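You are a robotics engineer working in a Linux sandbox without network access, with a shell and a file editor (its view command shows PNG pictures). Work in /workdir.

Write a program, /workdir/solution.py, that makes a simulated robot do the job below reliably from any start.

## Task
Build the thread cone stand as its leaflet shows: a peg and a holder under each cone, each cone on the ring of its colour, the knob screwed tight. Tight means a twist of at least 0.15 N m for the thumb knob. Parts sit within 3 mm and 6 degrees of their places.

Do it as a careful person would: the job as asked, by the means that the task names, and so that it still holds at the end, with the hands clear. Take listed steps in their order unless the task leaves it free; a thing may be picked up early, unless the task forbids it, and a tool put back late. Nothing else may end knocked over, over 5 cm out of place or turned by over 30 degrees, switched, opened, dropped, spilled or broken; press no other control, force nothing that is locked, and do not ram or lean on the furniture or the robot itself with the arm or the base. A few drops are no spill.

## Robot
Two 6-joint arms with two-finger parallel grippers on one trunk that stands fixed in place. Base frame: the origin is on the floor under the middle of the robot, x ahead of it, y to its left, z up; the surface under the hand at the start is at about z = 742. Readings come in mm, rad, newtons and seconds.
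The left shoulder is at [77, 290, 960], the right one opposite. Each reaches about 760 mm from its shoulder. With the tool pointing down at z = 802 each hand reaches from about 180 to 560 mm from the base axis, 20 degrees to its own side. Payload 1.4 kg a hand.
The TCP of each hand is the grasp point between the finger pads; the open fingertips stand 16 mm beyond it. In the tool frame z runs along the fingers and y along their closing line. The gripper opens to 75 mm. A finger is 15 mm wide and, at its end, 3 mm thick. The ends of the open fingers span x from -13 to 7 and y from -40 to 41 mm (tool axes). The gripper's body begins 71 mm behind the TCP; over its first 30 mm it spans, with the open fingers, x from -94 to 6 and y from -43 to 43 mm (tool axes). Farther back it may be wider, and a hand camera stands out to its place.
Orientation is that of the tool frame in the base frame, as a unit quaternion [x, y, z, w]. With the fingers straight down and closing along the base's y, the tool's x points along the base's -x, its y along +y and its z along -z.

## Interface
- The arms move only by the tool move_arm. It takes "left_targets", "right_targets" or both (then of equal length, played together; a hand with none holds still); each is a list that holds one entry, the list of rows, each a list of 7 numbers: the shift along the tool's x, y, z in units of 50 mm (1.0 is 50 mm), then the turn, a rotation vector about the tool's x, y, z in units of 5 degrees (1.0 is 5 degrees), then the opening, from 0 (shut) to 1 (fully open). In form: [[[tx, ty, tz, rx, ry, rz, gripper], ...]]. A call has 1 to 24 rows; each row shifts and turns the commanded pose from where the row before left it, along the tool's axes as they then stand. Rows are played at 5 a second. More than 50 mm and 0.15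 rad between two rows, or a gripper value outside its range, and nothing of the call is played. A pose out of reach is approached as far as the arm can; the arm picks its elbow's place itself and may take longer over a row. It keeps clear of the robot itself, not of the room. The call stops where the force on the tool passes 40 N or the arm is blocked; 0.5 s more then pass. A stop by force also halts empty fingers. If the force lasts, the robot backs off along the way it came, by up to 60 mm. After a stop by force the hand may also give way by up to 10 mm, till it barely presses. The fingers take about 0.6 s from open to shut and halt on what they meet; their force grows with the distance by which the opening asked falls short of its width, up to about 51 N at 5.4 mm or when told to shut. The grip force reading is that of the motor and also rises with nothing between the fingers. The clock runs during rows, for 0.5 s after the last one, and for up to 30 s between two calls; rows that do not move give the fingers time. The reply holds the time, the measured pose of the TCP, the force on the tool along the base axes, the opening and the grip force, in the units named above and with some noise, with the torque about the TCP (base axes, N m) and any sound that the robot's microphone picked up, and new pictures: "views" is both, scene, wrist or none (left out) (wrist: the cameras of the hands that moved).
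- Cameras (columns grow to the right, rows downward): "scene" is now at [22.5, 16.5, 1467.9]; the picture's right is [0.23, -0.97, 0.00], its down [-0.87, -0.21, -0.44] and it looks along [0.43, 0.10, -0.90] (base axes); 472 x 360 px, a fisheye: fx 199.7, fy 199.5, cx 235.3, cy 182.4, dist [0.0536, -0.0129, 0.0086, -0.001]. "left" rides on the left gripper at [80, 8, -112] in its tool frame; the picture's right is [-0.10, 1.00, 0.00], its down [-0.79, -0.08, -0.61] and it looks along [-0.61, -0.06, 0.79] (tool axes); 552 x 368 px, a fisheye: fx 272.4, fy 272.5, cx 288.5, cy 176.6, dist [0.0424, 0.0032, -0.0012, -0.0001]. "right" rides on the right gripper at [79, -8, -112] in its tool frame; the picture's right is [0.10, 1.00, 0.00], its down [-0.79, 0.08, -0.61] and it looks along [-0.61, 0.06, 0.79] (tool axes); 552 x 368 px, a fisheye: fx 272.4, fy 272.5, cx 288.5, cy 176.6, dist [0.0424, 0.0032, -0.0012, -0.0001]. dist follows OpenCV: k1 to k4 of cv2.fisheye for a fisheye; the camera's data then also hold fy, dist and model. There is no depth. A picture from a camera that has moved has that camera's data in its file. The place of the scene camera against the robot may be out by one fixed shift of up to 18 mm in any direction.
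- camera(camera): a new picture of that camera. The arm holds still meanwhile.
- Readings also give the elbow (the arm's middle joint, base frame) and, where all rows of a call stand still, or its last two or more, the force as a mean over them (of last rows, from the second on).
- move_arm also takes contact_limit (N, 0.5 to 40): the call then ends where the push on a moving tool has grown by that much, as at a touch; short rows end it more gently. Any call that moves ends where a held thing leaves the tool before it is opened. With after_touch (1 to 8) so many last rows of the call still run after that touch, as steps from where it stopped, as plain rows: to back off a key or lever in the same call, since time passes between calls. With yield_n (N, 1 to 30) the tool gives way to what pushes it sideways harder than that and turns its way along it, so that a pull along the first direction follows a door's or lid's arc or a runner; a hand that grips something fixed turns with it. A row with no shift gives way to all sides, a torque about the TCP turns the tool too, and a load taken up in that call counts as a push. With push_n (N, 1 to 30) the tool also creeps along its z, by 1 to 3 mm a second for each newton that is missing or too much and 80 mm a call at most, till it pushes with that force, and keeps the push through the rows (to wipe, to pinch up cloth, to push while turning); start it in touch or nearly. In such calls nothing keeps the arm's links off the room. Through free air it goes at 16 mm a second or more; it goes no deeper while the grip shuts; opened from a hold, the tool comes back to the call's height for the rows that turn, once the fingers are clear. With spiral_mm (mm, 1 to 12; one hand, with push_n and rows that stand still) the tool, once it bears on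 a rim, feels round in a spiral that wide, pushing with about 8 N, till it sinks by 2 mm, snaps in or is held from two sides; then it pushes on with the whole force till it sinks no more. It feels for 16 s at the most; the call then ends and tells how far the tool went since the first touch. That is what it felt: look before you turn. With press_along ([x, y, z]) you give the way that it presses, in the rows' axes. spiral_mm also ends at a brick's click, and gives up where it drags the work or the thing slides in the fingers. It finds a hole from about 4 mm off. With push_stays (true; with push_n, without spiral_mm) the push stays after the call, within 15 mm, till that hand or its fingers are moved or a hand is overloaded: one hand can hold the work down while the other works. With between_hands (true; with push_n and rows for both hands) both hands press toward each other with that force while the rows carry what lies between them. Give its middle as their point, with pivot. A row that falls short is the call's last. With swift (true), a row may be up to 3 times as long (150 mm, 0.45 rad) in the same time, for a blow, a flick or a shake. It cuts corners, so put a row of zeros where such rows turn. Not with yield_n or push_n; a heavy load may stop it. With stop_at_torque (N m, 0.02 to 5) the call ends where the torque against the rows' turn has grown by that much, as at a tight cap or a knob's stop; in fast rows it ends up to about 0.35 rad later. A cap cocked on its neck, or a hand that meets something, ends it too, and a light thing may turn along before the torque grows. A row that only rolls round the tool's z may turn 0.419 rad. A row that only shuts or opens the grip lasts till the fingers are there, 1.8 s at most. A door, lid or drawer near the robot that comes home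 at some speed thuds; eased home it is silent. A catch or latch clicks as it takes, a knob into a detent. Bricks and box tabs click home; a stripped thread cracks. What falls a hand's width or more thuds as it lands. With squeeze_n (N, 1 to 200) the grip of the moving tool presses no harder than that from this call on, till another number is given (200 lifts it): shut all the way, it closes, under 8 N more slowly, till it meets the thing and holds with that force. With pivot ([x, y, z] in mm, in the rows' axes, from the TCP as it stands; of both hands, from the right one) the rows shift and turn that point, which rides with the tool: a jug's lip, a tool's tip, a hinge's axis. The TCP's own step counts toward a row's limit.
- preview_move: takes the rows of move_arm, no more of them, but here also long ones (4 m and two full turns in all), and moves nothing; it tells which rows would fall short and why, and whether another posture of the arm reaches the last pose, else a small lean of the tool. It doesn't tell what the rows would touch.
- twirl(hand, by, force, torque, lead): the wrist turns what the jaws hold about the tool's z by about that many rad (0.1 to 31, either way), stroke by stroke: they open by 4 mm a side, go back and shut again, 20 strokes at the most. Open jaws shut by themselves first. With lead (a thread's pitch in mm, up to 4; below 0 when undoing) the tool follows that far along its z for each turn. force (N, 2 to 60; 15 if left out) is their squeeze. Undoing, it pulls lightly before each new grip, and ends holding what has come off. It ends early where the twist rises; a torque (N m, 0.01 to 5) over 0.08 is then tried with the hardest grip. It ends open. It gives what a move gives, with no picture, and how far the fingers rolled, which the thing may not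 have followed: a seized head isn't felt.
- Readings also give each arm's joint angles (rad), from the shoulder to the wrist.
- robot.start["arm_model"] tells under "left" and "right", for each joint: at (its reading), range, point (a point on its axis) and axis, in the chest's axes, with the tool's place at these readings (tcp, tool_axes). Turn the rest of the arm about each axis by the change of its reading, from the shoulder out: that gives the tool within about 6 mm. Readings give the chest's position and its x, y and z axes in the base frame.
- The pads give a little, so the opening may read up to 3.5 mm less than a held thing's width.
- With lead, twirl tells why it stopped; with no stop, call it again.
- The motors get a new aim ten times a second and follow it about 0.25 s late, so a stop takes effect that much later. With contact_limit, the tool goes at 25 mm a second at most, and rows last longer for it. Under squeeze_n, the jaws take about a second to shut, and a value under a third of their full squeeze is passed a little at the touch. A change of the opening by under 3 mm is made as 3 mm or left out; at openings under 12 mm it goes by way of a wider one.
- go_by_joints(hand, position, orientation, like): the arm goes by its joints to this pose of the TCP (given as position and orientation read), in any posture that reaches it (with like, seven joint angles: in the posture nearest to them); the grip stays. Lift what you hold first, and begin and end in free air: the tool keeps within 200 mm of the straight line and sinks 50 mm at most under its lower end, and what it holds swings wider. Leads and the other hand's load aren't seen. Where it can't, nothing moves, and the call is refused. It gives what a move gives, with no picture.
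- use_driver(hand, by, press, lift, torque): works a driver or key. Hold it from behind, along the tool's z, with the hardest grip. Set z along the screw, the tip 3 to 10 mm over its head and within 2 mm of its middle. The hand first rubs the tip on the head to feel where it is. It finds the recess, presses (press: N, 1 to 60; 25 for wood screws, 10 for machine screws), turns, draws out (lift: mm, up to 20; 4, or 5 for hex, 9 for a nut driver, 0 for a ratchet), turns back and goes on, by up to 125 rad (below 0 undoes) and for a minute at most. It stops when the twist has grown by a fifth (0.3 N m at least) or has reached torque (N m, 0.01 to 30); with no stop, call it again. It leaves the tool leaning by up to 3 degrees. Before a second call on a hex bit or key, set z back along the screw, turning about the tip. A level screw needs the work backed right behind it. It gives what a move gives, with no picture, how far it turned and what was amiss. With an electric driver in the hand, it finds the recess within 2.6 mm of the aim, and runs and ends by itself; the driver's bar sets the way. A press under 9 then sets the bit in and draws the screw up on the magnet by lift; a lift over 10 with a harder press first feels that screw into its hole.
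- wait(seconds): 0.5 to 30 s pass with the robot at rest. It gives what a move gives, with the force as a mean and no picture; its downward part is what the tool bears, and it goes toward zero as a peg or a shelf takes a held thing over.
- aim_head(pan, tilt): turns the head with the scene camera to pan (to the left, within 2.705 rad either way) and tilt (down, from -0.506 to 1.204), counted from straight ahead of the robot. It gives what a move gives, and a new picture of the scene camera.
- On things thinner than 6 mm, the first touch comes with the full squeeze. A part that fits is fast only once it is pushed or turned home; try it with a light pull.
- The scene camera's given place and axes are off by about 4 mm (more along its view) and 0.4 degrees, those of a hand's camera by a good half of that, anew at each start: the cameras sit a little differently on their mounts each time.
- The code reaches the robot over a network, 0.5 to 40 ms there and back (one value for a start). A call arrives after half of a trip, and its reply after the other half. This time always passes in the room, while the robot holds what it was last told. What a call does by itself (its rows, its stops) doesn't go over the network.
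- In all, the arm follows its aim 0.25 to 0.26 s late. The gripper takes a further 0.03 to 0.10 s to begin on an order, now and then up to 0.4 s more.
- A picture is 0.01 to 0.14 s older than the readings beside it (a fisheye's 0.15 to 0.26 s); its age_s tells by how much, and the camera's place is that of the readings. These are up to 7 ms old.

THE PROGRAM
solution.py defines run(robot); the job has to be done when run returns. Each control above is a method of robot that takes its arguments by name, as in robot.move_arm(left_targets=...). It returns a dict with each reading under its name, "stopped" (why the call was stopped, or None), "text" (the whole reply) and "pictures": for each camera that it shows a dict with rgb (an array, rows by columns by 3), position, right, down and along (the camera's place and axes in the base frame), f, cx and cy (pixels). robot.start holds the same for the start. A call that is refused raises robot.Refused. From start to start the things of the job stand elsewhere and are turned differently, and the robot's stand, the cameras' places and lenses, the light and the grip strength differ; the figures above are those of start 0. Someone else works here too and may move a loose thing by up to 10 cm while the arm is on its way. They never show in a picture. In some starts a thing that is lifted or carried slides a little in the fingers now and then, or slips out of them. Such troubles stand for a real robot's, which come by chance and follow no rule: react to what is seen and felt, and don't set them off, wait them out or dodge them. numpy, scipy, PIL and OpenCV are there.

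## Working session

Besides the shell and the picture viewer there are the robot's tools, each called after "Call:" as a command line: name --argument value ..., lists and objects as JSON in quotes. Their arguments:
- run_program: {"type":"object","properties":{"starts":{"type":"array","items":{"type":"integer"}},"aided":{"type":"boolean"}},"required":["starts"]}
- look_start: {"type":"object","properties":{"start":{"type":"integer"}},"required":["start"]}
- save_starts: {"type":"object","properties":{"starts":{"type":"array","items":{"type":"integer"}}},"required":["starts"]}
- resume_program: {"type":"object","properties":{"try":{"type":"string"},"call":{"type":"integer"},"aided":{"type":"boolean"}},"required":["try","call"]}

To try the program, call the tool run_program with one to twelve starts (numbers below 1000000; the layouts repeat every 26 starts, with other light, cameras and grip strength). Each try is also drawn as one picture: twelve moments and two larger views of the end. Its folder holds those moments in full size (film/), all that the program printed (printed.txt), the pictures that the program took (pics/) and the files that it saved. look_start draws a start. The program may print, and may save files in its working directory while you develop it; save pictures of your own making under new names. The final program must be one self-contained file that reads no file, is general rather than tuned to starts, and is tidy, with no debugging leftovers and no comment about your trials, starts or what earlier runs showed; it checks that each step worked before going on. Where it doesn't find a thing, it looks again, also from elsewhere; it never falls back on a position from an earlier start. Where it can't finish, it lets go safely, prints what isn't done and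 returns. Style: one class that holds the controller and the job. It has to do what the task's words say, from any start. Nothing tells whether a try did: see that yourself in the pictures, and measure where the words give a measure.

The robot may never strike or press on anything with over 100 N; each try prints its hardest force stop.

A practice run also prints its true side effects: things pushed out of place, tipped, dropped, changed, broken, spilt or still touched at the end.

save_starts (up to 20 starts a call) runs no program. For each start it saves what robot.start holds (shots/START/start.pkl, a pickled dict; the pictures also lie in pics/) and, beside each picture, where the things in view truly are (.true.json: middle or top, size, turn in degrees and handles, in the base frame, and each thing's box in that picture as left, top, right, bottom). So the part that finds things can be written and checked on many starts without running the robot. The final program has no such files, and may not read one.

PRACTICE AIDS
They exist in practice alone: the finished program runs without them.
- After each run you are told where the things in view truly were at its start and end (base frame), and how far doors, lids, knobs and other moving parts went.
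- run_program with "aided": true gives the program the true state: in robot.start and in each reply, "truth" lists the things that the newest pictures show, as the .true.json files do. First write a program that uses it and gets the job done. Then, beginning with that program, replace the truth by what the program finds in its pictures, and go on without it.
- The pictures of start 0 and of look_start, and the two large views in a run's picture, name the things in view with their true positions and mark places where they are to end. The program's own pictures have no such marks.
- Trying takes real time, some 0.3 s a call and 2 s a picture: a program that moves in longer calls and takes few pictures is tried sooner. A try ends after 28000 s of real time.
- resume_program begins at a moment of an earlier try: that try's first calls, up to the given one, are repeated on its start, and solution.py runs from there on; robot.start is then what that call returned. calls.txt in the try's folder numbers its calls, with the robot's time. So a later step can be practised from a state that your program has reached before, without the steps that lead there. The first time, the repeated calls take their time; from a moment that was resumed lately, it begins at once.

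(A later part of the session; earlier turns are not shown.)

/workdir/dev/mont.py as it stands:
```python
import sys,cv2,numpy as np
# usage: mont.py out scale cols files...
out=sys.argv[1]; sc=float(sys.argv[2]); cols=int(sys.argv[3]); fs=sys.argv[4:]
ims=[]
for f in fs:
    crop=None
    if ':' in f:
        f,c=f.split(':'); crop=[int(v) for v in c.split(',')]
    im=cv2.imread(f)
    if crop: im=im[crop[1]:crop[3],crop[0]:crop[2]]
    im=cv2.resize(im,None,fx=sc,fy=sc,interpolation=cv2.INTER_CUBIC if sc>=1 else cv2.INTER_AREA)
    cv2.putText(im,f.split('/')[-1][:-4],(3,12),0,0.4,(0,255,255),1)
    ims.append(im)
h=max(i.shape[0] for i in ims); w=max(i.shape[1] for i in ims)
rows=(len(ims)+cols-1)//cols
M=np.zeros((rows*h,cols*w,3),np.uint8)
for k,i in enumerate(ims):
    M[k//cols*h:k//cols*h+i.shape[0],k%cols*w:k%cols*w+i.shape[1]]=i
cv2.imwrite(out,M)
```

View /workdir/v/a.png

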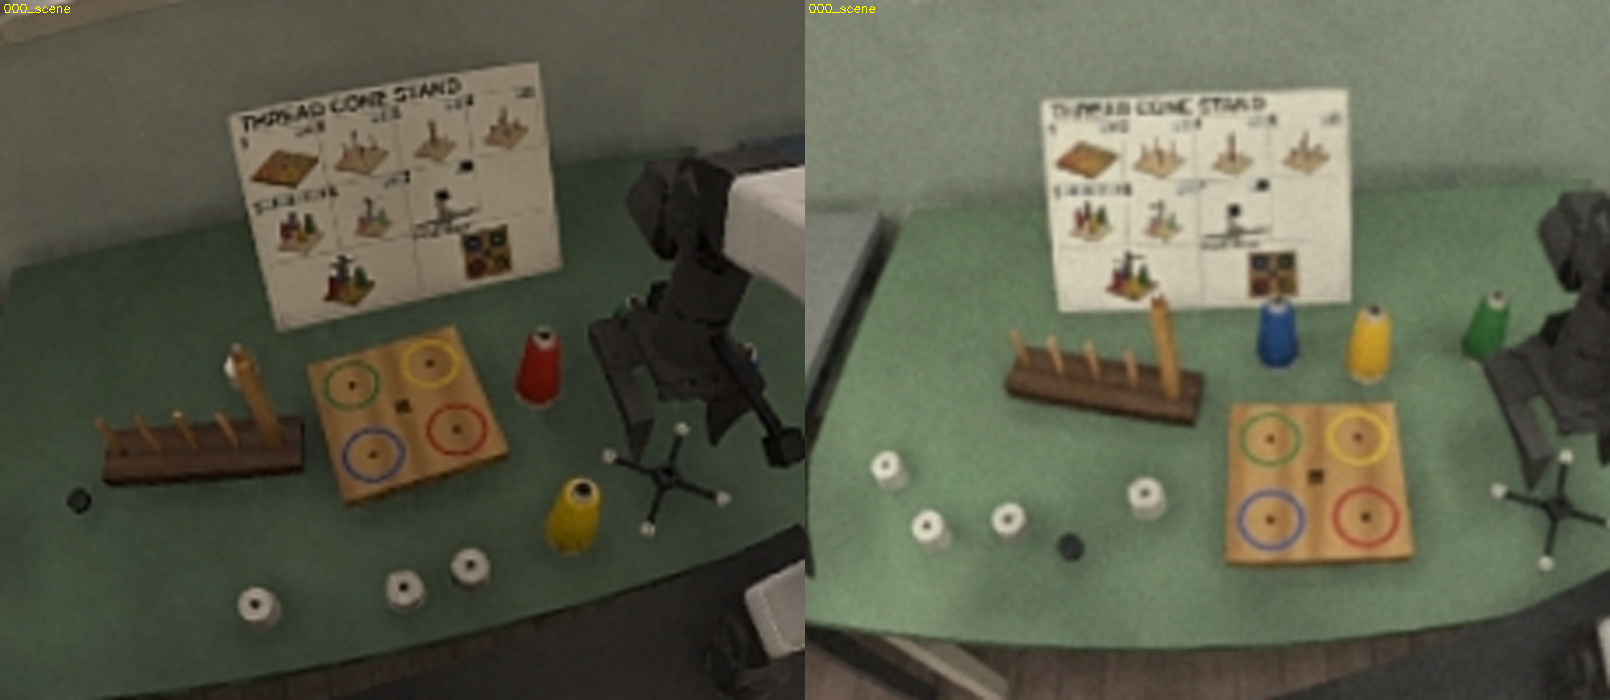

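View /workdir/v/b.png

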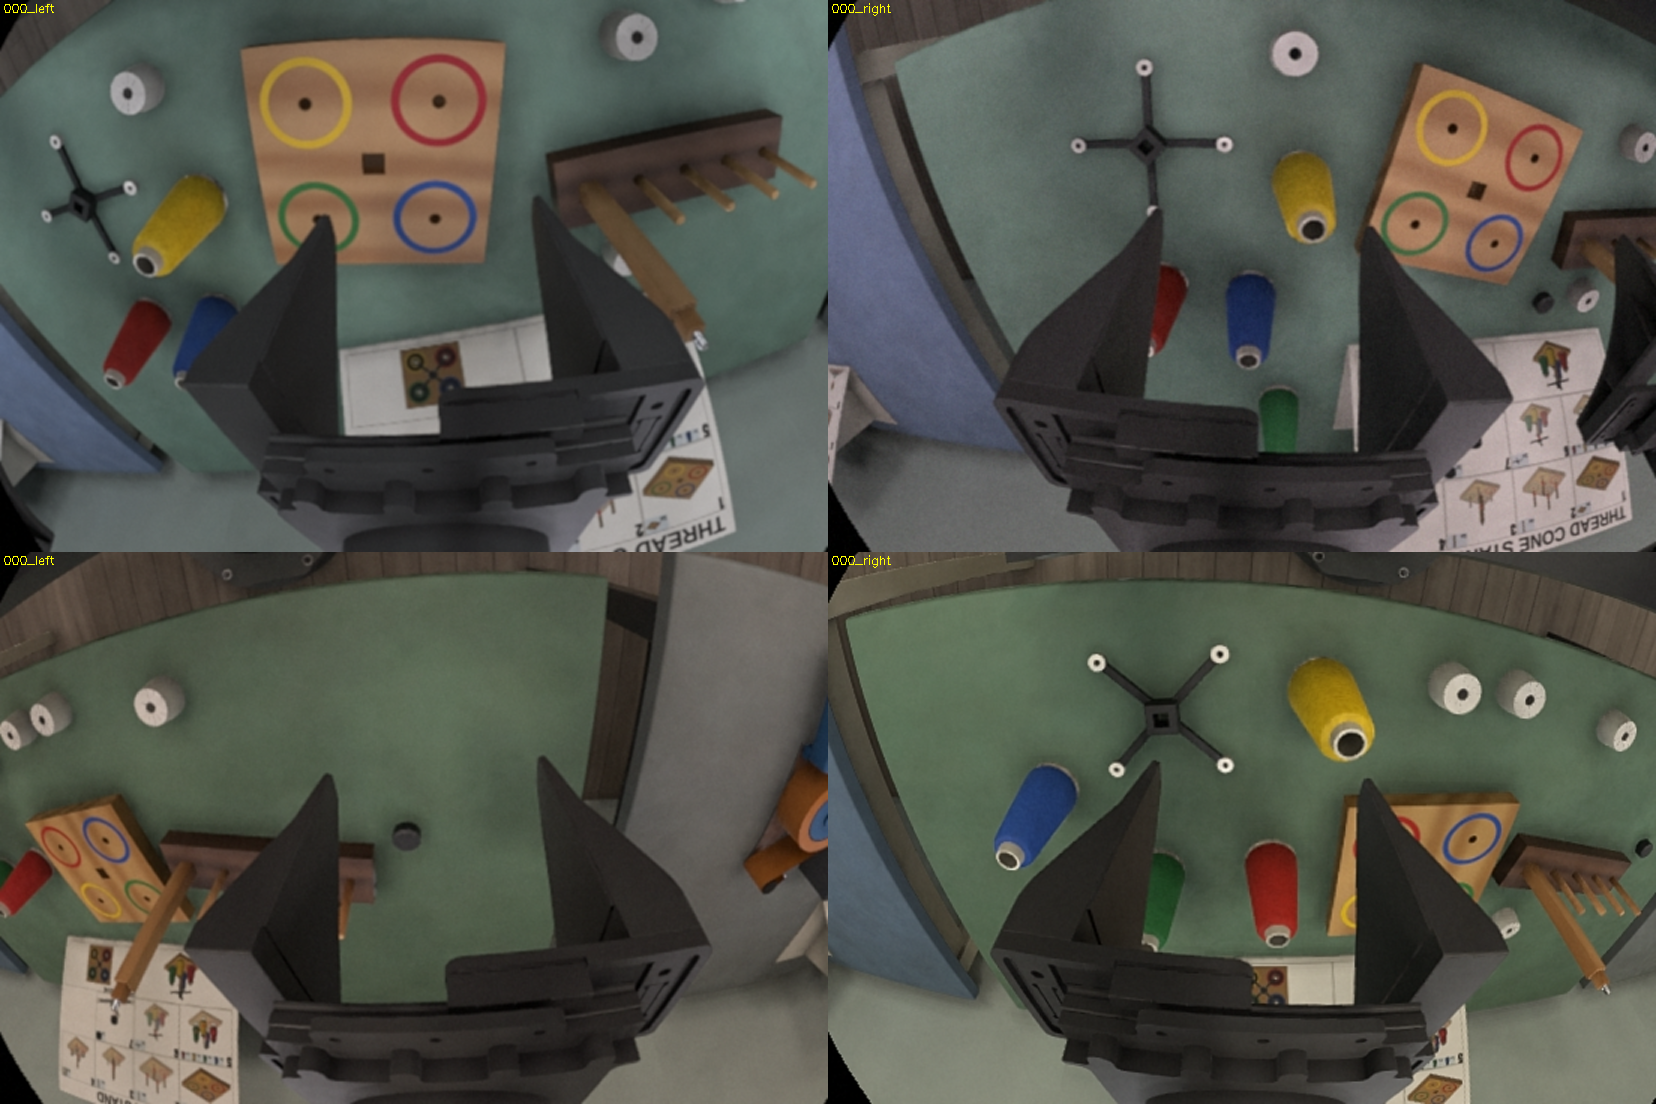

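```bash
cd /workdir; cat > dev/kin.py <<'E'
import numpy as np
from scipy.spatial.transform import Rotation as Rot
def fk_poe(model,chest,q):
    R=np.eye(3); t=np.zeros(3)
    for i in range(7):
        a=np.array(model['axis'][i],float)
        if np.linalg.norm(a)<0.5: continue
        a/=np.linalg.norm(a); p=np.array(model['point'][i])
        r=Rot.from_rotvec(a*(q[i]-model['at'][i])).as_matrix()
        t=t+R@(p-r@p); R=R@r
    return R@np.array(model['tcp'])+t+chest, R@np.array(model['tool_axes']).T
if __name__=='__main__':
    import pickle
    np.set_printoptions(precision=3,suppress=True,linewidth=200)
    for s in range(0,26,3):
        d=pickle.load(open(f'/workdir/shots/{s}/start.pkl','rb'))
        for h in('left','right'):
            m=d['arm_model'][h]; P=np.array(m['point']); A=np.array(m['axis']); R=np.array(m['tool_axes']).T; tcp=np.array(m['tcp'])
            q=m['at']
            u=P[3]-P[1]; f=P[4]-P[3]
            p6=P[5]+A[5]*((P[6]-P[5])@A[5])
            print(s,h,P[0],d['chest position'],np.hypot(*(P[1]-P[0])[:2]).round(2),np.linalg.norm(u).round(2),np.linalg.norm(f).round(2),(np.arctan2(np.hypot(*u[:2])*np.sign(u[0]),u[2])-q[1]).round(4),(np.arctan2(np.hypot(*f[:2]),f[2])-q[1]-q[3]).round(4),R.T@(P[4]-tcp),R.T@(p6-tcp),R.T@A[6], (np.array(d[h+'_position'])-tcp-d['chest position']))
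        c=d['pictures']
        for h in('left','right'):
            R=Rot.from_quat(d[h+'_orientation']).as_matrix(); p=c[h]
            print('   cam',R.T@(p['position']-d[h+'_position']),R.T@p['right'],R.T@p['along'],p['f'],p['fy'],p['cx'],p['cy'],p['dist'],p['rgb'].shape)
        p=c['scene'];print('   scene',p['position'],p['f'],p['cx'],p['cy'],p['dist'],p['rgb'].shape)
E
python3 dev/kin.py
```

```text
0 left [ 60.  300.  -40.9] [-0.1, 0.0, 959.8] 19.98 263.98 252.33 -0.0001 -0.2404 [ -44.117    0.137 -240.312] [ -43.993    0.045 -166.255] [-0. -0. -1.] [0.1 0.3 0. ]
0 right [  60.  -300.   -40.9] [-0.1, 0.0, 959.8] 20.0 264.04 252.2 -0.0001 -0.24 [ -43.72     0.342 -240.287] [ -44.004   -0.057 -166.303] [-0. -0.  1.] [-0.   0.1  0.1]
   cam [  80.29     6.756 -111.436] [-0.099  0.995 -0.   ] [-0.61  -0.061  0.79 ] 272.4 272.5 288.5 176.6 [ 0.042  0.003 -0.001 -0.   ] (368, 552, 3)
   cam [  78.352   -9.004 -112.19 ] [ 0.097  0.995 -0.001] [-0.609  0.06   0.791] 272.4 272.5 288.5 176.6 [ 0.042  0.003 -0.001 -0.   ] (368, 552, 3)
   scene [  22.5   16.5 1467.9] 199.7 235.3 182.4 [ 0.054 -0.013  0.009 -0.001] (360, 472, 3)
3 left [ 60.  300.  -40.9] [-0.1, -0.1, 960.0] 20.03 263.98 252.29 -0.0003 -0.2404 [ -43.967    0.398 -240.298] [ -44.034   -0.03  -166.235] [ 0. -0. -1.] [ 0.1  0.1 -0.1]
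3 right [  60.  -300.   -40.9] [-0.1, -0.1, 960.0] 20.03 263.97 252.24 0.0 -0.2401 [ -43.957    0.461 -240.232] [ -43.919   -0.078 -166.245] [ 0. -0.  1.] [0.1 0.3 0. ]
   cam [  80.147    7.17  -111.539] [-0.099  0.995  0.002] [-0.609 -0.062  0.791] 272.4 272.5 288.5 176.6 [ 0.042  0.003 -0.001 -0.   ] (368, 552, 3)
   cam [  78.681   -9.086 -111.856] [0.097 0.995 0.001] [-0.609  0.059  0.791] 272.4 272.5 288.5 176.6 [ 0.042  0.003 -0.001 -0.   ] (368, 552, 3)
   scene [  14.5  -23.5 1463.7] 199.7 235.3 182.4 [ 0.054 -0.013  0.009 -0.001] (360, 472, 3)
6 left [ 60.  300.  -40.9] [-0.1, -0.1, 960.0] 20.01 263.98 252.22 -0.0 -0.2403 [ -43.889    0.813 -240.285] [ -44.05    -0.009 -166.278] [ 0. -0. -1.] [ 0.2 -0.  -0.1]
6 right [  60.  -300.   -40.9] [-0.1, -0.1, 960.0] 20.01 264.02 252.17 0.0002 -0.24 [ -43.98     0.138 -240.322] [ -44.032   -0.046 -166.342] [-0.  0.  1.] [0.3 0.1 0. ]
   cam [  80.234    7.076 -111.416] [-0.098  0.995 -0.002] [-0.609 -0.059  0.791] 272.4 272.5 288.5 176.6 [ 0.042  0.003 -0.001 -0.   ] (368, 552, 3)
   cam [  78.953   -8.503 -111.918] [ 0.096  0.995 -0.   ] [-0.609  0.059  0.791] 272.4 272.5 288.5 176.6 [ 0.042  0.003 -0.001 -0.   ] (368, 552, 3)
   scene [  16.1    9.7 1462.2] 199.7 235.3 182.4 [ 0.054 -0.013  0.009 -0.001] (360, 472, 3)
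9 left [ 60.  300.  -40.9] [0.0, -0.1, 959.9] 19.99 263.98 252.24 0.0 -0.2401 [ -43.833    0.837 -240.269] [ -44.007    0.001 -166.357] [-0. -0. -1.] [-0.2  0.1  0.2]
9 right [  60.  -300.   -40.9] [0.0, -0.1, 959.9] 19.98 264.01 252.26 -0.0001 -0.2402 [ -44.076    0.442 -240.331] [ -44.032    0.003 -166.298] [0. 0. 1.] [ 0.2 -0.   0.2]
   cam [  79.896    7.355 -111.162] [-0.097  0.995 -0.   ] [-0.609 -0.059  0.791] 272.4 272.5 288.5 176.6 [ 0.042  0.003 -0.001 -0.   ] (368, 552, 3)
   cam [  78.957   -8.854 -112.057] [ 0.098  0.995 -0.   ] [-0.608  0.06   0.791] 272.4 272.5 288.5 176.6 [ 0.042  0.003 -0.001 -0.   ] (368, 552, 3)
   scene [  50.2  -29.  1505.4] 199.7 235.3 182.4 [ 0.054 -0.013  0.009 -0.001] (360, 472, 3)
12 left [ 60.  300.  -40.9] [0.0, 0.0, 960.2] 19.97 263.97 252.23 0.0003 -0.2402 [ -44.105    0.253 -240.321] [ -43.973    0.068 -166.399] [-0.  0. -1.] [ 0.   0.3 -0.2]
12 right [  60.  -300.   -40.9] [0.0, 0.0, 960.2] 20.01 264.0 252.2 0.0002 -0.2402 [ -44.091   -0.244 -240.341] [ -43.954   -0.023 -166.266] [0. 0. 1.] [-0.1  0.2 -0.2]
   cam [  80.2      6.946 -111.473] [-0.096  0.995 -0.   ] [-0.608 -0.059  0.791] 272.4 272.5 288.5 176.6 [ 0.042  0.003 -0.001 -0.   ] (368, 552, 3)
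   cam [  78.487   -8.609 -111.997] [0.099 0.995 0.   ] [-0.608  0.06   0.792] 272.4 272.5 288.5 176.6 [ 0.042  0.003 -0.001 -0.   ] (368, 552, 3)
   scene [  50.6   15.8 1500.3] 199.7 235.3 182.4 [ 0.054 -0.013  0.009 -0.001] (360, 472, 3)
15 left [ 60.  300.  -40.9] [-0.1, -0.1, 960.2] 20.04 263.96 252.25 -0.0002 -0.2404 [ -43.852   -0.248 -240.323] [ -43.967    0.095 -166.251] [-0. -0. -1.] [-0.   0.  -0.3]
15 right [  60.  -300.   -40.9] [-0.1, -0.1, 960.2] 20.01 264.0 252.18 0.0002 -0.2402 [ -43.923    0.197 -240.223] [ -44.106    0.024 -166.244] [0. 0. 1.] [0.  0.1 0. ]
   cam [  80.146    7.154 -111.31 ] [-0.098  0.995 -0.001] [-0.61  -0.059  0.79 ] 272.4 272.5 288.5 176.6 [ 0.042  0.003 -0.001 -0.   ] (368, 552, 3)
   cam [  78.299   -8.874 -112.026] [ 0.097  0.995 -0.002] [-0.607  0.061  0.792] 272.4 272.5 288.5 176.6 [ 0.042  0.003 -0.001 -0.   ] (368, 552, 3)
   scene [  40.    39.5 1494.9] 199.7 235.3 182.4 [ 0.054 -0.013  0.009 -0.001] (360, 472, 3)
18 left [ 60.  300.  -40.9] [-0.1, 0.1, 960.0] 20.0 264.0 252.28 -0.0 -0.2402 [ -43.637    0.688 -240.269] [ -43.992    0.025 -166.243] [ 0.  0. -1.] [ 0.3 -0.3  0.1]
18 right [  60.  -300.   -40.9] [-0.1, 0.1, 960.0] 20.01 264.0 252.24 -0.0 -0.2401 [ -43.884    0.1   -240.341] [ -43.983   -0.028 -166.333] [-0.  0.  1.] [ 0.1 -0.2  0. ]
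   cam [  79.878    7.157 -111.271] [-0.097  0.995  0.001] [-0.608 -0.06   0.792] 272.4 272.5 288.5 176.6 [ 0.042  0.003 -0.001 -0.   ] (368, 552, 3)
   cam [  78.824   -8.876 -112.061] [0.097 0.995 0.   ] [-0.61   0.059  0.79 ] 272.4 272.5 288.5 176.6 [ 0.042  0.003 -0.001 -0.   ] (368, 552, 3)
   scene [  45.2   27.2 1495.7] 199.7 235.3 182.4 [ 0.054 -0.013  0.009 -0.001] (360, 472, 3)
21 left [ 60.  300.  -40.9] [0.1, -0.1, 960.2] 20.01 264.04 252.28 -0.0 -0.2401 [ -43.601    0.76  -240.33 ] [ -43.91    -0.026 -166.277] [ 0. -0. -1.] [-0.1  0.2 -0.1]
21 right [  60.  -300.   -40.9] [0.1, -0.1, 960.2] 20.02 263.95 252.26 -0.0002 -0.2405 [ -43.819    0.415 -240.365] [ -44.086   -0.013 -166.294] [0. 0. 1.] [-0.2  0.2 -0.2]
   cam [  80.188    7.017 -111.114] [-0.098  0.995  0.001] [-0.609 -0.06   0.791] 272.4 272.5 288.5 176.6 [ 0.042  0.003 -0.001 -0.   ] (368, 552, 3)
   cam [  78.834   -9.187 -111.973] [ 0.099  0.995 -0.001] [-0.609  0.062  0.791] 272.4 272.5 288.5 176.6 [ 0.042  0.003 -0.001 -0.   ] (368, 552, 3)
   scene [  32.9   -8.8 1475.9] 199.7 235.3 182.4 [ 0.054 -0.013  0.009 -0.001] (360, 472, 3)
24 left [ 60.  300.  -40.9] [0.1, 0.1, 960.2] 20.02 264.05 252.26 -0.0 -0.2401 [ -43.741    0.759 -240.293] [ -44.005    0.014 -166.299] [ 0. -0. -1.] [-0.2 -0.  -0.1]
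24 right [  60.  -300.   -40.9] [0.1, 0.1, 960.2] 20.04 263.98 252.34 -0.0003 -0.2402 [ -44.032    0.327 -240.345] [ -44.07     0.031 -166.343] [ 0. -0.  1.] [-0.1  0.1 -0.2]
   cam [  79.934    6.875 -111.319] [-0.099  0.995 -0.001] [-0.61 -0.06  0.79] 272.4 272.5 288.5 176.6 [ 0.042  0.003 -0.001 -0.   ] (368, 552, 3)
   cam [  78.631   -8.908 -112.023] [0.097 0.995 0.001] [-0.611  0.059  0.79 ] 272.4 272.5 288.5 176.6 [ 0.042  0.003 -0.001 -0.   ] (368, 552, 3)
   scene [  43.2   23.5 1491.4] 199.7 235.3 182.4 [ 0.054 -0.013  0.009 -0.001] (360, 472, 3)
```

```bash
cd /workdir; cat > dev/xlib.py <<'E'
import pickle
import numpy as np
from scipy.spatial.transform import Rotation as Rot
np.set_printoptions(precision=2,suppress=True,linewidth=200)
SG={'left':-1,'right':1}
LO=np.array([-2.58309,-1.53589,0,0.03491,-1.53589,0.03491,-2.05949]);HI=np.array([3.01942,2.05949,0,3.05433,1.53589,3.10669,2.05949])
def rx(a): c,s=np.cos(a),np.sin(a); return np.array([[1,0,0],[0,c,-s],[0,s,c]])
def ry(a): c,s=np.cos(a),np.sin(a); return np.array([[c,0,s],[0,1,0],[-s,0,c]])
def rz(a): c,s=np.cos(a),np.sin(a); return np.array([[c,-s,0],[s,c,0],[0,0,1]])
def fk(h,q):
    s=SG[h]; Z=rz(s*q[0]); th=q[1]+q[3]+q[4]
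    d=lambda a: np.array([np.sin(a),0,np.cos(a)])
    p=np.array([20,0,0])+264*d(q[1])+252.25*d(q[1]+q[3]-0.2402)+74*d(th)
    R=Z@ry(th)@rx(s*(q[5]-np.pi/2))@rz(s*q[6])
    return np.array([60,-s*300,960])+Z@p+R@[44,0,166.3],R
def ik(h,p,R):
    s=SG[h]; w=np.array(p)-R@[44,0,166.3]-[60,-s*300,960]
    psi=np.arctan2(w[1],w[0]); M=rz(-psi)@R
    al=np.arcsin(-M[1,2]); th=np.arctan2(M[0,2],M[2,2])%(2*np.pi); g=np.arctan2(M[1,0],M[1,1])
    r=np.hypot(w[0],w[1])-20-74*np.sin(th); z=w[2]-74*np.cos(th); D=np.hypot(r,z)
    c=(D*D-264**2-252.25**2)/(2*264*252.25)
    if abs(c)>1: return None
    e=np.arccos(c); q2=np.arctan2(r,z)-np.arctan2(252.25*np.sin(e),264+252.25*np.cos(e))
    q=np.array([s*psi,q2,0,e+0.2402,th-q2-e-0.2402,np.pi/2+s*al,s*g])
    return q if np.all(q>=LO) and np.all(q<=HI) else None
def ori(yaw,tilt=0,side=0):
    "yaw deg: heading of tool -x; tilt deg>0: fingers point along the heading"
    return rz(np.radians(yaw))@ry(np.pi-np.radians(tilt))@rx(np.radians(side))
class X:
    def __init__(s,robot):
        s.r=robot; s.last=robot.start; s.log=[]
        s.cmd={h:s.pose(h) for h in SG}; s.g={h:1.0 for h in SG}
        s.rec('start',robot.start)
    def rec(s,tag,r):
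        s.last=r; d=dict(r); d['tag']=tag; d['cmd']={h:s.cmd[h] for h in SG}; s.log.append(d); return r
    def pose(s,h): return np.array(s.last[h+'_position']),Rot.from_quat(s.last[h+'_orientation']).as_matrix()
    def rows(s,h,p,R,g=None,step=30,rstep=0.12,hold=0):
        p0,R0=s.cmd[h]; p=np.array(p,float)
        rv=Rot.from_matrix(R0.T@R).as_rotvec()
        n=int(max(1,np.ceil(np.linalg.norm(p-p0)/step),np.ceil(np.linalg.norm(rv)/rstep)))
        if g is not None: s.g[h]=g
        out=[];Rc=R0
        for i in range(n):
            out.append([*(Rc.T@(p-p0)/n/50),*(np.degrees(rv)/n/5),s.g[h]]); Rc=Rc@Rot.from_rotvec(rv/n).as_matrix()
        out+=[[0,0,0,0,0,0,s.g[h]]]*hold
        return [[float(v) for v in r] for r in out]
    def go(s,h,p,R=None,g=None,step=30,hold=1,tag='go',**kw):
        if R is None: R=s.cmd[h][1]
        if ik(h,p,R) is None: print('!! no ik',h,p)
        rows=s.rows(h,p,R,g,step,hold=hold); s.cmd[h]=(np.array(p,float),R)
        for i in range(0,len(rows),24):
            r=s.r.move_arm(**{h+'_targets':[rows[i:i+24]]},**kw); s.rec(tag,r)
            if r['stopped']: print('stopped',r['stopped']); break
        s.show(h,tag); return r
    def show(s,h,tag=''):
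        p,R=s.pose(h); pc,Rc=s.cmd[h]
        print(tag,h,'t',s.last['clock'],'cmd',pc,'err',p-pc,'rot',np.degrees(Rot.from_matrix(R@Rc.T).as_rotvec()),'F',s.last[h+'_ft_force'],'gap',s.last[h+'_finger_gap'])
    def pic(s,c,tag='pic'):
        r=s.r.camera(camera=c); s.log.append({**s.last,**r,'tag':tag,'cmd':dict(s.cmd)}); return r
    def save(s,name='log.pkl'): pickle.dump(s.log,open(name,'wb'))
E
cat > dev/x1.py <<'E'
def run(robot):
    x=X(robot)
    try:
        for h in SG: print(fk(h,robot.start[h+'_joint angles'])[0], robot.start[h+'_position'], ik(h,*x.pose(h)), robot.start[h+'_joint angles'])
        h='right'
        for i in range(3): r=x.go(h,x.cmd[h][0])
        print(r['text']); print(r.keys())
        x.go(h,[300,-300,1020],ori(0))
        for i in range(2): x.go(h,x.cmd[h][0])
        x.go(h,[480,-150,1020],ori(20,30))
        r=x.pic(h); print(r['text']); print(r.keys())
        x.go(h,[600,-130,990],ori(10,60)); x.pic(h)
        x.go(h,[640,-130,930],ori(10,65)); x.pic(h)
        x.go(h,[640,-60,930],ori(20,65)); x.pic(h)
        x.go(h,[640,-180,930],ori(10,65)); x.pic(h)
        x.go(h,[480,-150,1020],ori(20,30))
        x.go(h,[470,-110,900],ori(20,0)); x.pic(h)
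        x.go(h,[470,-110,840],ori(20,0)); x.pic(h)
        x.go(h,[310,-340,900],ori(0,0))
        x.go(h,[320,-378,810],ori(0,0)); x.pic(h)
        x.go(h,[320,-378,950],ori(0,0))
        x.go(h,[300,-241,950],ori(0,0))
        x.go(h,[300,-241,890],ori(0,0)); x.pic(h)
        x.go(h,[300,-241,950],ori(0,0))
        x.go(h,[290,-119,950],ori(0,0))
        x.go(h,[290,-119,810],ori(0,0)); x.pic(h)
        x.go(h,[290,-119,950],ori(0,0))
        x.go(h,[300,-300,1020],ori(0))
        h='left'
        x.go(h,[490,318,900],ori(0,10))
        x.go(h,[500,318,800],ori(0,10)); x.pic(h)
        x.go(h,[490,318,950],ori(0,10))
        x.go(h,[510,199,880],ori(0,10)); x.pic(h)
        x.go(h,[480,199,1030],ori(-30,20))
        x.go(h,[495,52,1000],ori(-30,20)); x.pic(h)
        x.go(h,[430,150,1000],ori(-30,20))
        x.go(h,[450,80,920],ori(-30,50)); x.pic(h)
        r=robot.aim_head(pan=0.1,tilt=0.9); x.rec('head',r); print(r['text'])
    finally:
        x.save()
E
cat dev/xlib.py dev/x1.py > solution.py
```

```text
(no output)
```

Call:
run_program --starts '[1]' --aided true

```text
start 1: the program ran to its end; ended at 53 s after 47 calls; force stops 0; side effects: none; picture: runs/004_start1/film.png
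truly, at the start (base frame, mm): cone stand base middle [493.0, -108.0, 750.0], turned 0.0 degrees; spool peg middle [536.0, 248.0, 791.0], turned -102.0 degrees; cone holder middle [301.0, 113.0, 751.0], turned -100.0 degrees; red thread cone middle [478.0, -281.0, 794.0], turned 29.0 degrees; spool peg middle [526.0, 199.0, 791.0], turned -102.0 degrees; cone holder middle [274.0, -45.0, 751.0], turned -104.0 degrees; yellow thread cone middle [283.0, -241.0, 794.0], turned 38.0 degrees; spool peg middle [515.0, 150.0, 791.0], turned -102.0 degrees; cone holder middle [275.0, -119.0, 751.0], turned -177.0 degrees; green thread cone middle [489.0, -406.0, 794.0], turned -101.0 degrees; spool peg middle [505.0, 101.0, 791.0], turned -102.0 degrees; cone holder middle [623.0, 80.0, 751.0], turned 85.0 degrees; blue thread cone middle [376.0, -504.0, 794.0], turned -40.0 degrees; square mast middle [495.0, 52.0, 849.0], turned -102.0 degrees; thread guide cross middle [305.0, -378.0, 746.0], turned -180.0 degrees; thumb knob middle [494.0, 318.0, 747.0], turned 69.0 degrees
truly, at the end (base frame, mm): cone stand base middle [493.0, -108.0, 750.0], turned 0.0 degrees; spool peg middle [536.0, 248.0, 791.0], turned -102.0 degrees; cone holder middle [301.0, 113.0, 751.0], turned -100.0 degrees; red thread cone middle [478.0, -281.0, 794.0], turned 29.0 degrees; spool peg middle [526.0, 199.0, 791.0], turned -102.0 degrees; cone holder middle [274.0, -45.0, 751.0], turned -104.0 degrees; yellow thread cone middle [283.0, -241.0, 794.0], turned 38.0 degrees; spool peg middle [515.0, 150.0, 791.0], turned -102.0 degrees; cone holder middle [275.0, -119.0, 751.0], turned -177.0 degrees; green thread cone middle [489.0, -406.0, 794.0], turned -101.0 degrees; spool peg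 middle [505.0, 101.0, 791.0], turned -102.0 degrees; cone holder middle [623.0, 80.0, 751.0], turned 85.0 degrees; blue thread cone middle [376.0, -504.0, 794.0], turned -40.0 degrees; square mast middle [495.0, 52.0, 849.0], turned -102.0 degrees; thread guide cross middle [305.0, -378.0, 746.0], turned -180.0 degrees; thumb knob middle [494.0, 318.0, 747.0], turned 69.0 degrees
378.  950.] err [-1.3 -0.7 -2.3] rot [-0.11  0.57  0.11] F [-1.3, -0.4, -1.2] gap 74.9
go right t 27.7 cmd [ 300. -241.  950.] err [ 0.4 -0.8 -1.4] rot [0.11 0.46 0.11] F [2.3, 0.5, -0.1] gap 74.9
go right t 28.8 cmd [ 300. -241.  890.] err [-0.7  0.8  1.3] rot [0.23 0.   0.  ] F [1.1, 0.2, 0.3] gap 74.9
go right t 30.0 cmd [ 300. -241.  950.] err [ 0.4  0.7 -2. ] rot [0.11 0.46 0.11] F [0.1, -0.3, 0.2] gap 74.9
go right t 31.8 cmd [ 290. -119.  950.] err [-1.   2.2 -1.4] rot [0.34 0.23 0.11] F [-1.3, -1.2, 0.6] gap 74.9
go right t 33.5 cmd [ 290. -119.  810.] err [0.5 2.4 2.2] rot [ 0.46  0.23 -0.11] F [0.5, 1.0, -0.1] gap 74.9
go right t 35.3 cmd [ 290. -119.  950.] err [ 0.5  2.1 -3.2] rot [0.11 0.69 0.  ] F [-1.7, -0.8, -2.0] gap 74.9
go right t 37.4 cmd [ 300. -300. 1020.] err [ 0.1  0.2 -0.1] rot [-0.    0.11  0.11] F [-1.6, 0.7, -0.1] gap 74.9
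go left t 39.6 cmd [490. 318. 900.] err [-1.6 -1.4 -0.1] rot [0.11 0.02 0.01] F [-6.9, 0.5, -1.5] gap 74.9
go left t 41.1 cmd [500. 318. 800.] err [1.6 0.2 3.2] rot [ 0.11 -0.33  0.01] F [0.3, 0.2, 0.4] gap 74.9
go left t 43.1 cmd [490. 318. 950.] err [-1.4  0.9 -5.8] rot [0.11 0.6  0.01] F [0.4, 0.4, -1.3] gap 74.9
go left t 44.8 cmd [510. 199. 880.] err [-1.1  0.7  1.9] rot [-0.22  0.02 -0.13] F [-2.3, 0.8, -0.3] gap 74.9
go left t 46.8 cmd [ 480.  199. 1030.] err [ 1.   1.5 -5.4] rot [0.23 0.51 0.11] F [0.2, 0.4, -0.3] gap 74.9
!! no ik left [495, 52, 1000]
go left t 48.5 cmd [ 495.   52. 1000.] err [ 2.2  5.6 -1.3] rot [-0.79 -0.92 -0.35] F [-1.2, 1.2, 0.2] gap 74.9
go left t 50.1 cmd [ 430.  150. 1000.] err [-2.4  8.  -2.9] rot [0.19 0.28 0.01] F [2.5, -1.7, -0.7] gap 74.9
go left t 51.9 cmd [450.  80. 920.] err [-0.7  6.8  3. ] rot [-0.23 -0.47 -0.24] F [1.4, 0.3, 0.9] gap 74.9
clock: 53.2
left_position: [449.3, 86.8, 922.9]
left_orientation: [0.236, 0.873, -0.111, 0.411]
left_ft_force: [1.2, 0.1, -0.1]
left_torque: [0.03, 0.02, -0.01]
left_finger_gap: 74.9
left_grip_force: 0.0
left_joint angles: [0.492, 0.152, 0.0, 2.114, -0.005, 1.543, -0.023]
left_elbow: [112.9, 272.2, 1221.1]
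right_position: [300.1, -299.7, 1019.9]
right_orientation: [-0.001, 1.0, 0.0, -0.001]
right_ft_force: [-0.5, -0.5, -0.3]
right_torque: [-0.01, 0.0, -0.03]
right_finger_gap: 74.9
right_grip_force: 0.1
right_joint angles: [0.002, 0.058, 0.0, 1.609, 1.478, 1.571, 0.0]
right_elbow: [95.0, -300.0, 1224.0]
chest position: [-0.1, 0.0, 960.0]
chest axes: [[1.0, 0.0, 0.0], [0.0, 1.0, 0.0], [0.0, 0.0, 1.0]]
head pan, tilt: [0.099, 0.901]
```

```bash
cd /workdir; ls runs/004_start1 runs/004_start1/pics runs/004_start1/film; head -c 5000 runs/004_start1/printed.txt; head -20 runs/004_start1/calls.txt | cut -c1-300
```

```text
runs/004_start1:
calls.txt
film
film.png
log.pkl
pics
printed.txt
solution.py

runs/004_start1/film:
00_0s.png
01_5s.png
02_10s.png
03_17s.png
04_23s.png
05_28s.png
06_34s.png
07_40s.png
08_45s.png
09_50s.png
10_53s.png
11_53s.png

runs/004_start1/pics:
000_left.json
000_left.png
000_right.json
000_right.png
000_scene.json
000_scene.png
009_right.json
009_right.png
012_right.json
012_right.png
014_right.json
014_right.png
016_right.json
016_right.png
018_right.json
018_right.png
022_right.json
022_right.png
024_right.json
024_right.png
028_right.json
028_right.png
033_right.json
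033_right.png
038_right.json
038_right.png
044_left.json
044_left.png
048_left.json
048_left.png
051_left.json
051_left.png
055_left.json
055_left.png
056_scene.json
056_scene.png
[309.83 372.47 960.86] [309.6, 372.6, 960.8] [-0.24  0.12  0.    1.77  1.25  1.58 -0.23] [-0.234, 0.12, 0.0, 1.775, 1.248, 1.585, -0.234]
[ 251.62 -304.64  962.63] [251.7, -304.5, 962.7] [-0.02 -0.14  0.    2.02  1.26  1.56 -0.02] [-0.024, -0.136, 0.0, 2.021, 1.257, 1.566, -0.019]
go right t 1.0 cmd [ 251.7 -304.5  962.7] err [ 0.  -0.2  0. ] rot [ 0.    0.   -0.11] F [0.6, -0.1, -1.0] gap 74.9
go right t 1.9 cmd [ 251.7 -304.5  962.7] err [ 0.  -0.2  0. ] rot [ 0.    0.   -0.11] F [0.1, -0.2, 0.3] gap 74.9
go right t 2.9 cmd [ 251.7 -304.5  962.7] err [ 0.  -0.2  0. ] rot [ 0.    0.   -0.11] F [1.7, -0.3, -0.6] gap 74.9
clock: 2.9
left_position: [309.6, 372.7, 960.8]
left_orientation: [-0.001, 1.0, 0.006, -0.003]
left_ft_force: [0.0, 0.7, 0.0]
left_mean force: [0.21, 0.01, 0.27]
left_torque: [0.01, -0.01, -0.01]
left_finger_gap: 74.9
left_grip_force: 0.2
left_joint angles: [-0.234, 0.12, 0.0, 1.775, 1.248, 1.585, -0.234]
left_elbow: [110.1, 311.8, 1222.0]
right_position: [251.7, -304.7, 962.7]
right_orientation: [0.003, 1.0, 0.003, 0.0]
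right_ft_force: [1.7, -0.3, -0.6]
right_mean force: [0.0, 0.05, 0.08]
right_torque: [-0.04, -0.01, -0.02]
right_finger_gap: 74.9
right_grip_force: 0.1
right_joint angles: [-0.024, -0.136, 0.0, 2.021, 1.257, 1.566, -0.019]
right_elbow: [43.8, -299.9, 1222.1]
right joints allow a turn about the tool's z of: [2.269, -2.094]
chest position: [-0.1, 0.0, 960.0]
chest axes: [[1.0, 0.0, 0.0], [0.0, 1.0, 0.0], [0.0, 0.0, 1.0]]
head pan, tilt: [-0.335, 0.887]
dict_keys(['stopped', 'text', 'clock', 'left_position', 'left_orientation', 'left_ft_force', 'left_mean force', 'left_torque', 'left_finger_gap', 'left_grip_force', 'left_joint angles', 'left_elbow', 'right_position', 'right_orientation', 'right_ft_force', 'right_mean force', 'right_torque', 'right_finger_gap', 'right_grip_force', 'right_joint angles', 'right_elbow', "right joints allow a turn about the tool's z of", 'chest position', 'chest axes', 'head pan, tilt', 'truth', 'pictures'])
go right t 4.2 cmd [ 300. -300. 1020.] err [ 0.5 -1.2 -0.2] rot [ 0.11 -0.23 -0.34] F [2.7, 0.7, 1.1] gap 74.9
go right t 5.1 cmd [ 300. -300. 1020.] err [ 0.6 -0.4  0. ] rot [ 0.   -0.23 -0.11] F [-1.0, -0.8, -0.9] gap 74.9
go right t 6.1 cmd [ 300. -300. 1020.] err [ 0.6 -0.4  0. ] rot [ 0.   -0.23 -0.11] F [-0.3, 0.4, -0.6] gap 74.9
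go right t 8.4 cmd [ 480. -150. 1020.] err [-0.2  0.6 -0.3] rot [ 0.06  0.02 -0.2 ] F [0.3, 0.8, 0.2] gap 74.9
taken
dict_keys(['stopped', 'text', 'taken', 'truth', 'pictures'])
go right t 10.2 cmd [ 600. -130.  990.] err [-0.6 -0.8  3.2] rot [ 0.12 -0.12  0.13] F [3.7, 1.9, 1.7] gap 74.9
go right t 11.6 cmd [ 640. -130.  930.] err [-2.3  1.9 -0.3] rot [-0.24  0.31 -0.07] F [-2.3, -0.4, 0.1] gap 74.9
go right t 13.0 cmd [640. -60. 930.] err [ 0.7 -0.3  2. ] rot [-0.02 -0.32 -0.39] F [3.9, 0.2, 0.2] gap 74.9
go right t 14.6 cmd [ 640. -180.  930.] err [-0.2 -0.5 -4.6] rot [ 0.04  0.43 -0.29] F [-4.5, -0.4, -0.1] gap 74.9
go right t 16.7 cmd [ 480. -150. 1020.] err [ 0.2 -1.1  1.7] rot [ 0.23 -0.32 -0.17] F [1.3, 0.4, 1.5] gap 74.9
go right t 18.7 cmd [ 470. -110.  900.] err [ 0.8  1.  -3.6] rot [-0.07 -0.25  0.15] F [9.2, 3.9, 1.4] gap 74.9
go right t 19.9 cmd [ 470. -110.  840.] err [-1.5 -0.6 -5.4] rot [-0.46  0.62  0.04] F [4.5, 2.3, -0.7] gap 74.9
go right t 22.6 cmd [ 310. -340.  900.] err [1.6 0.3 1.2] rot [-0.11  0.11 -0.  ] F [0.4, 1.1, 0.3] gap 74.9
go right t 24.2 cmd [ 320. -378.  810.] err [0.6 1.4 2.2] rot [-0.34  0.   -0.  ] F [2.3, 1.0, -0.9] gap 74.9
go right t 26.0 cmd [ 320. -378.  950.] err [-1.3 -0.7 -2.3] rot [-0.11  0.57  0.11] F [-1.3, -0.4, -1.2] gap 74.9
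go right t 27.7 cmd [ 300. -241.  950.] err [ 0.4 -0.8 -1.4] rot [0.11 0.46 0.11] F [2.3, 0.5, -0.1] gap 74.9
go right t 28.8 cmd [ 300. -241.  890.] err [-0.7  0.8  1.3] rot [0.23 0.   0.  ] F [1.1, 0.2, 0.3] gap 74.9
go right t 30.0 cmd [ 300. -241.  950.] err [ 0.4  0.7 -2. ] rot [0.11 0.46 0.11] F [0.1, -0.3, 0.2] gap 74.9
go right t 31.8 cmd [ 290. -119.  950.] err [-1.   2.2 -1.4] rot [0.34 0.23 0.11] F [-1.3, -1.2, 0.6] gap 74.9
go right t 33.5 cmd [ 290. -119.  810.] err [0.5 2.4 2.2] rot [ 0.46  0.23 -0.11] F [0.5, 1.0, -0.1] gap 74.9
go right t 35.3 cmd [ 290. -119.  950.] err [ 0.5  2.1 -3.2] rot [0.11 0.69 0.  ] F [-1.7, -0.8, -2.0] gap 74.9
go right t 37.4 cmd [ 300. -300. 1020.] err [ 0.1  0.2 -0.1] rot [-0.    0.11  0.11] F [-1.6, 0.7, -0.1] gap 74.9
go left t 39.6 cmd [490. 318. 900.] err [-1.6 -1.4 -0.1] rot [0.11 0.02 0.01] F [-6.9, 0.5, -1.5] gap 74.9
go left t 41.1 cmd [500. 318. 800.] err [1.6 0.2 3.2] rot [ 0.11 -0.33  0.01] F [0.3, 0.2, 0.4] gap 74.9
go left t 43.1 cmd [490. 318. 950.] err [-1.4  0.9 -5.8] rot [0.11 0.6  0.01] F [0.4, 0.4, -1.3] gap 74.9
go left t 44.8 cmd [510. 199. 880.] err [-1.1  0.7  1.9] rot [-0.22  0.02 -0.13] F [-2.3, 0.8, -0.3] gap 74.9
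go left t 46.8 cmd [ 480.  199. 1030.] err [ 1.   1.5 -5.4] rot [0.23 0.51 0.11] F [0.2, 0.4, -0.3] gap 74.9
!! no ik left [495, 52, 1000]
go left t 48.5 cmd 1 1.0 s move_arm
2 1.9 s move_arm
3 2.9 s move_arm
4 4.2 s move_arm
5 5.1 s move_arm
6 6.1 s move_arm
7 8.4 s move_arm
8 8.4 s camera
9 10.2 s move_arm
10 10.2 s camera
11 11.6 s move_arm
12 11.6 s camera
13 13.0 s move_arm
14 13.0 s camera
15 14.6 s move_arm
16 14.6 s camera
17 16.7 s move_arm
18 18.7 s move_arm
19 18.7 s camera
20 19.9 s move_arm
```

View /workdir/runs/004_start1/film.png

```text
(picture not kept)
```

```bash
cd /workdir; P=runs/004_start1/pics; python3 - <<'E'
import cv2,numpy as np
P='/workdir/runs/004_start1/pics/'
ims=[cv2.resize(cv2.imread(P+f'{n}_right.png')[::-1,::-1],None,fx=1.6,fy=1.6,interpolation=cv2.INTER_CUBIC) for n in ('012','014','016','018')]
cv2.imwrite('/workdir/v/a.png',np.vstack([np.hstack(ims[:2]),np.hstack(ims[2:])]))
E
python3 dev/mont.py v/b.png 1.5 2 $P/022_right.png $P/024_right.png $P/028_right.png $P/033_right.png; python3 dev/mont.py v/c.png 1.5 2 $P/044_left.png $P/048_left.png $P/051_left.png $P/055_left.png
```

```text
(no output)
```

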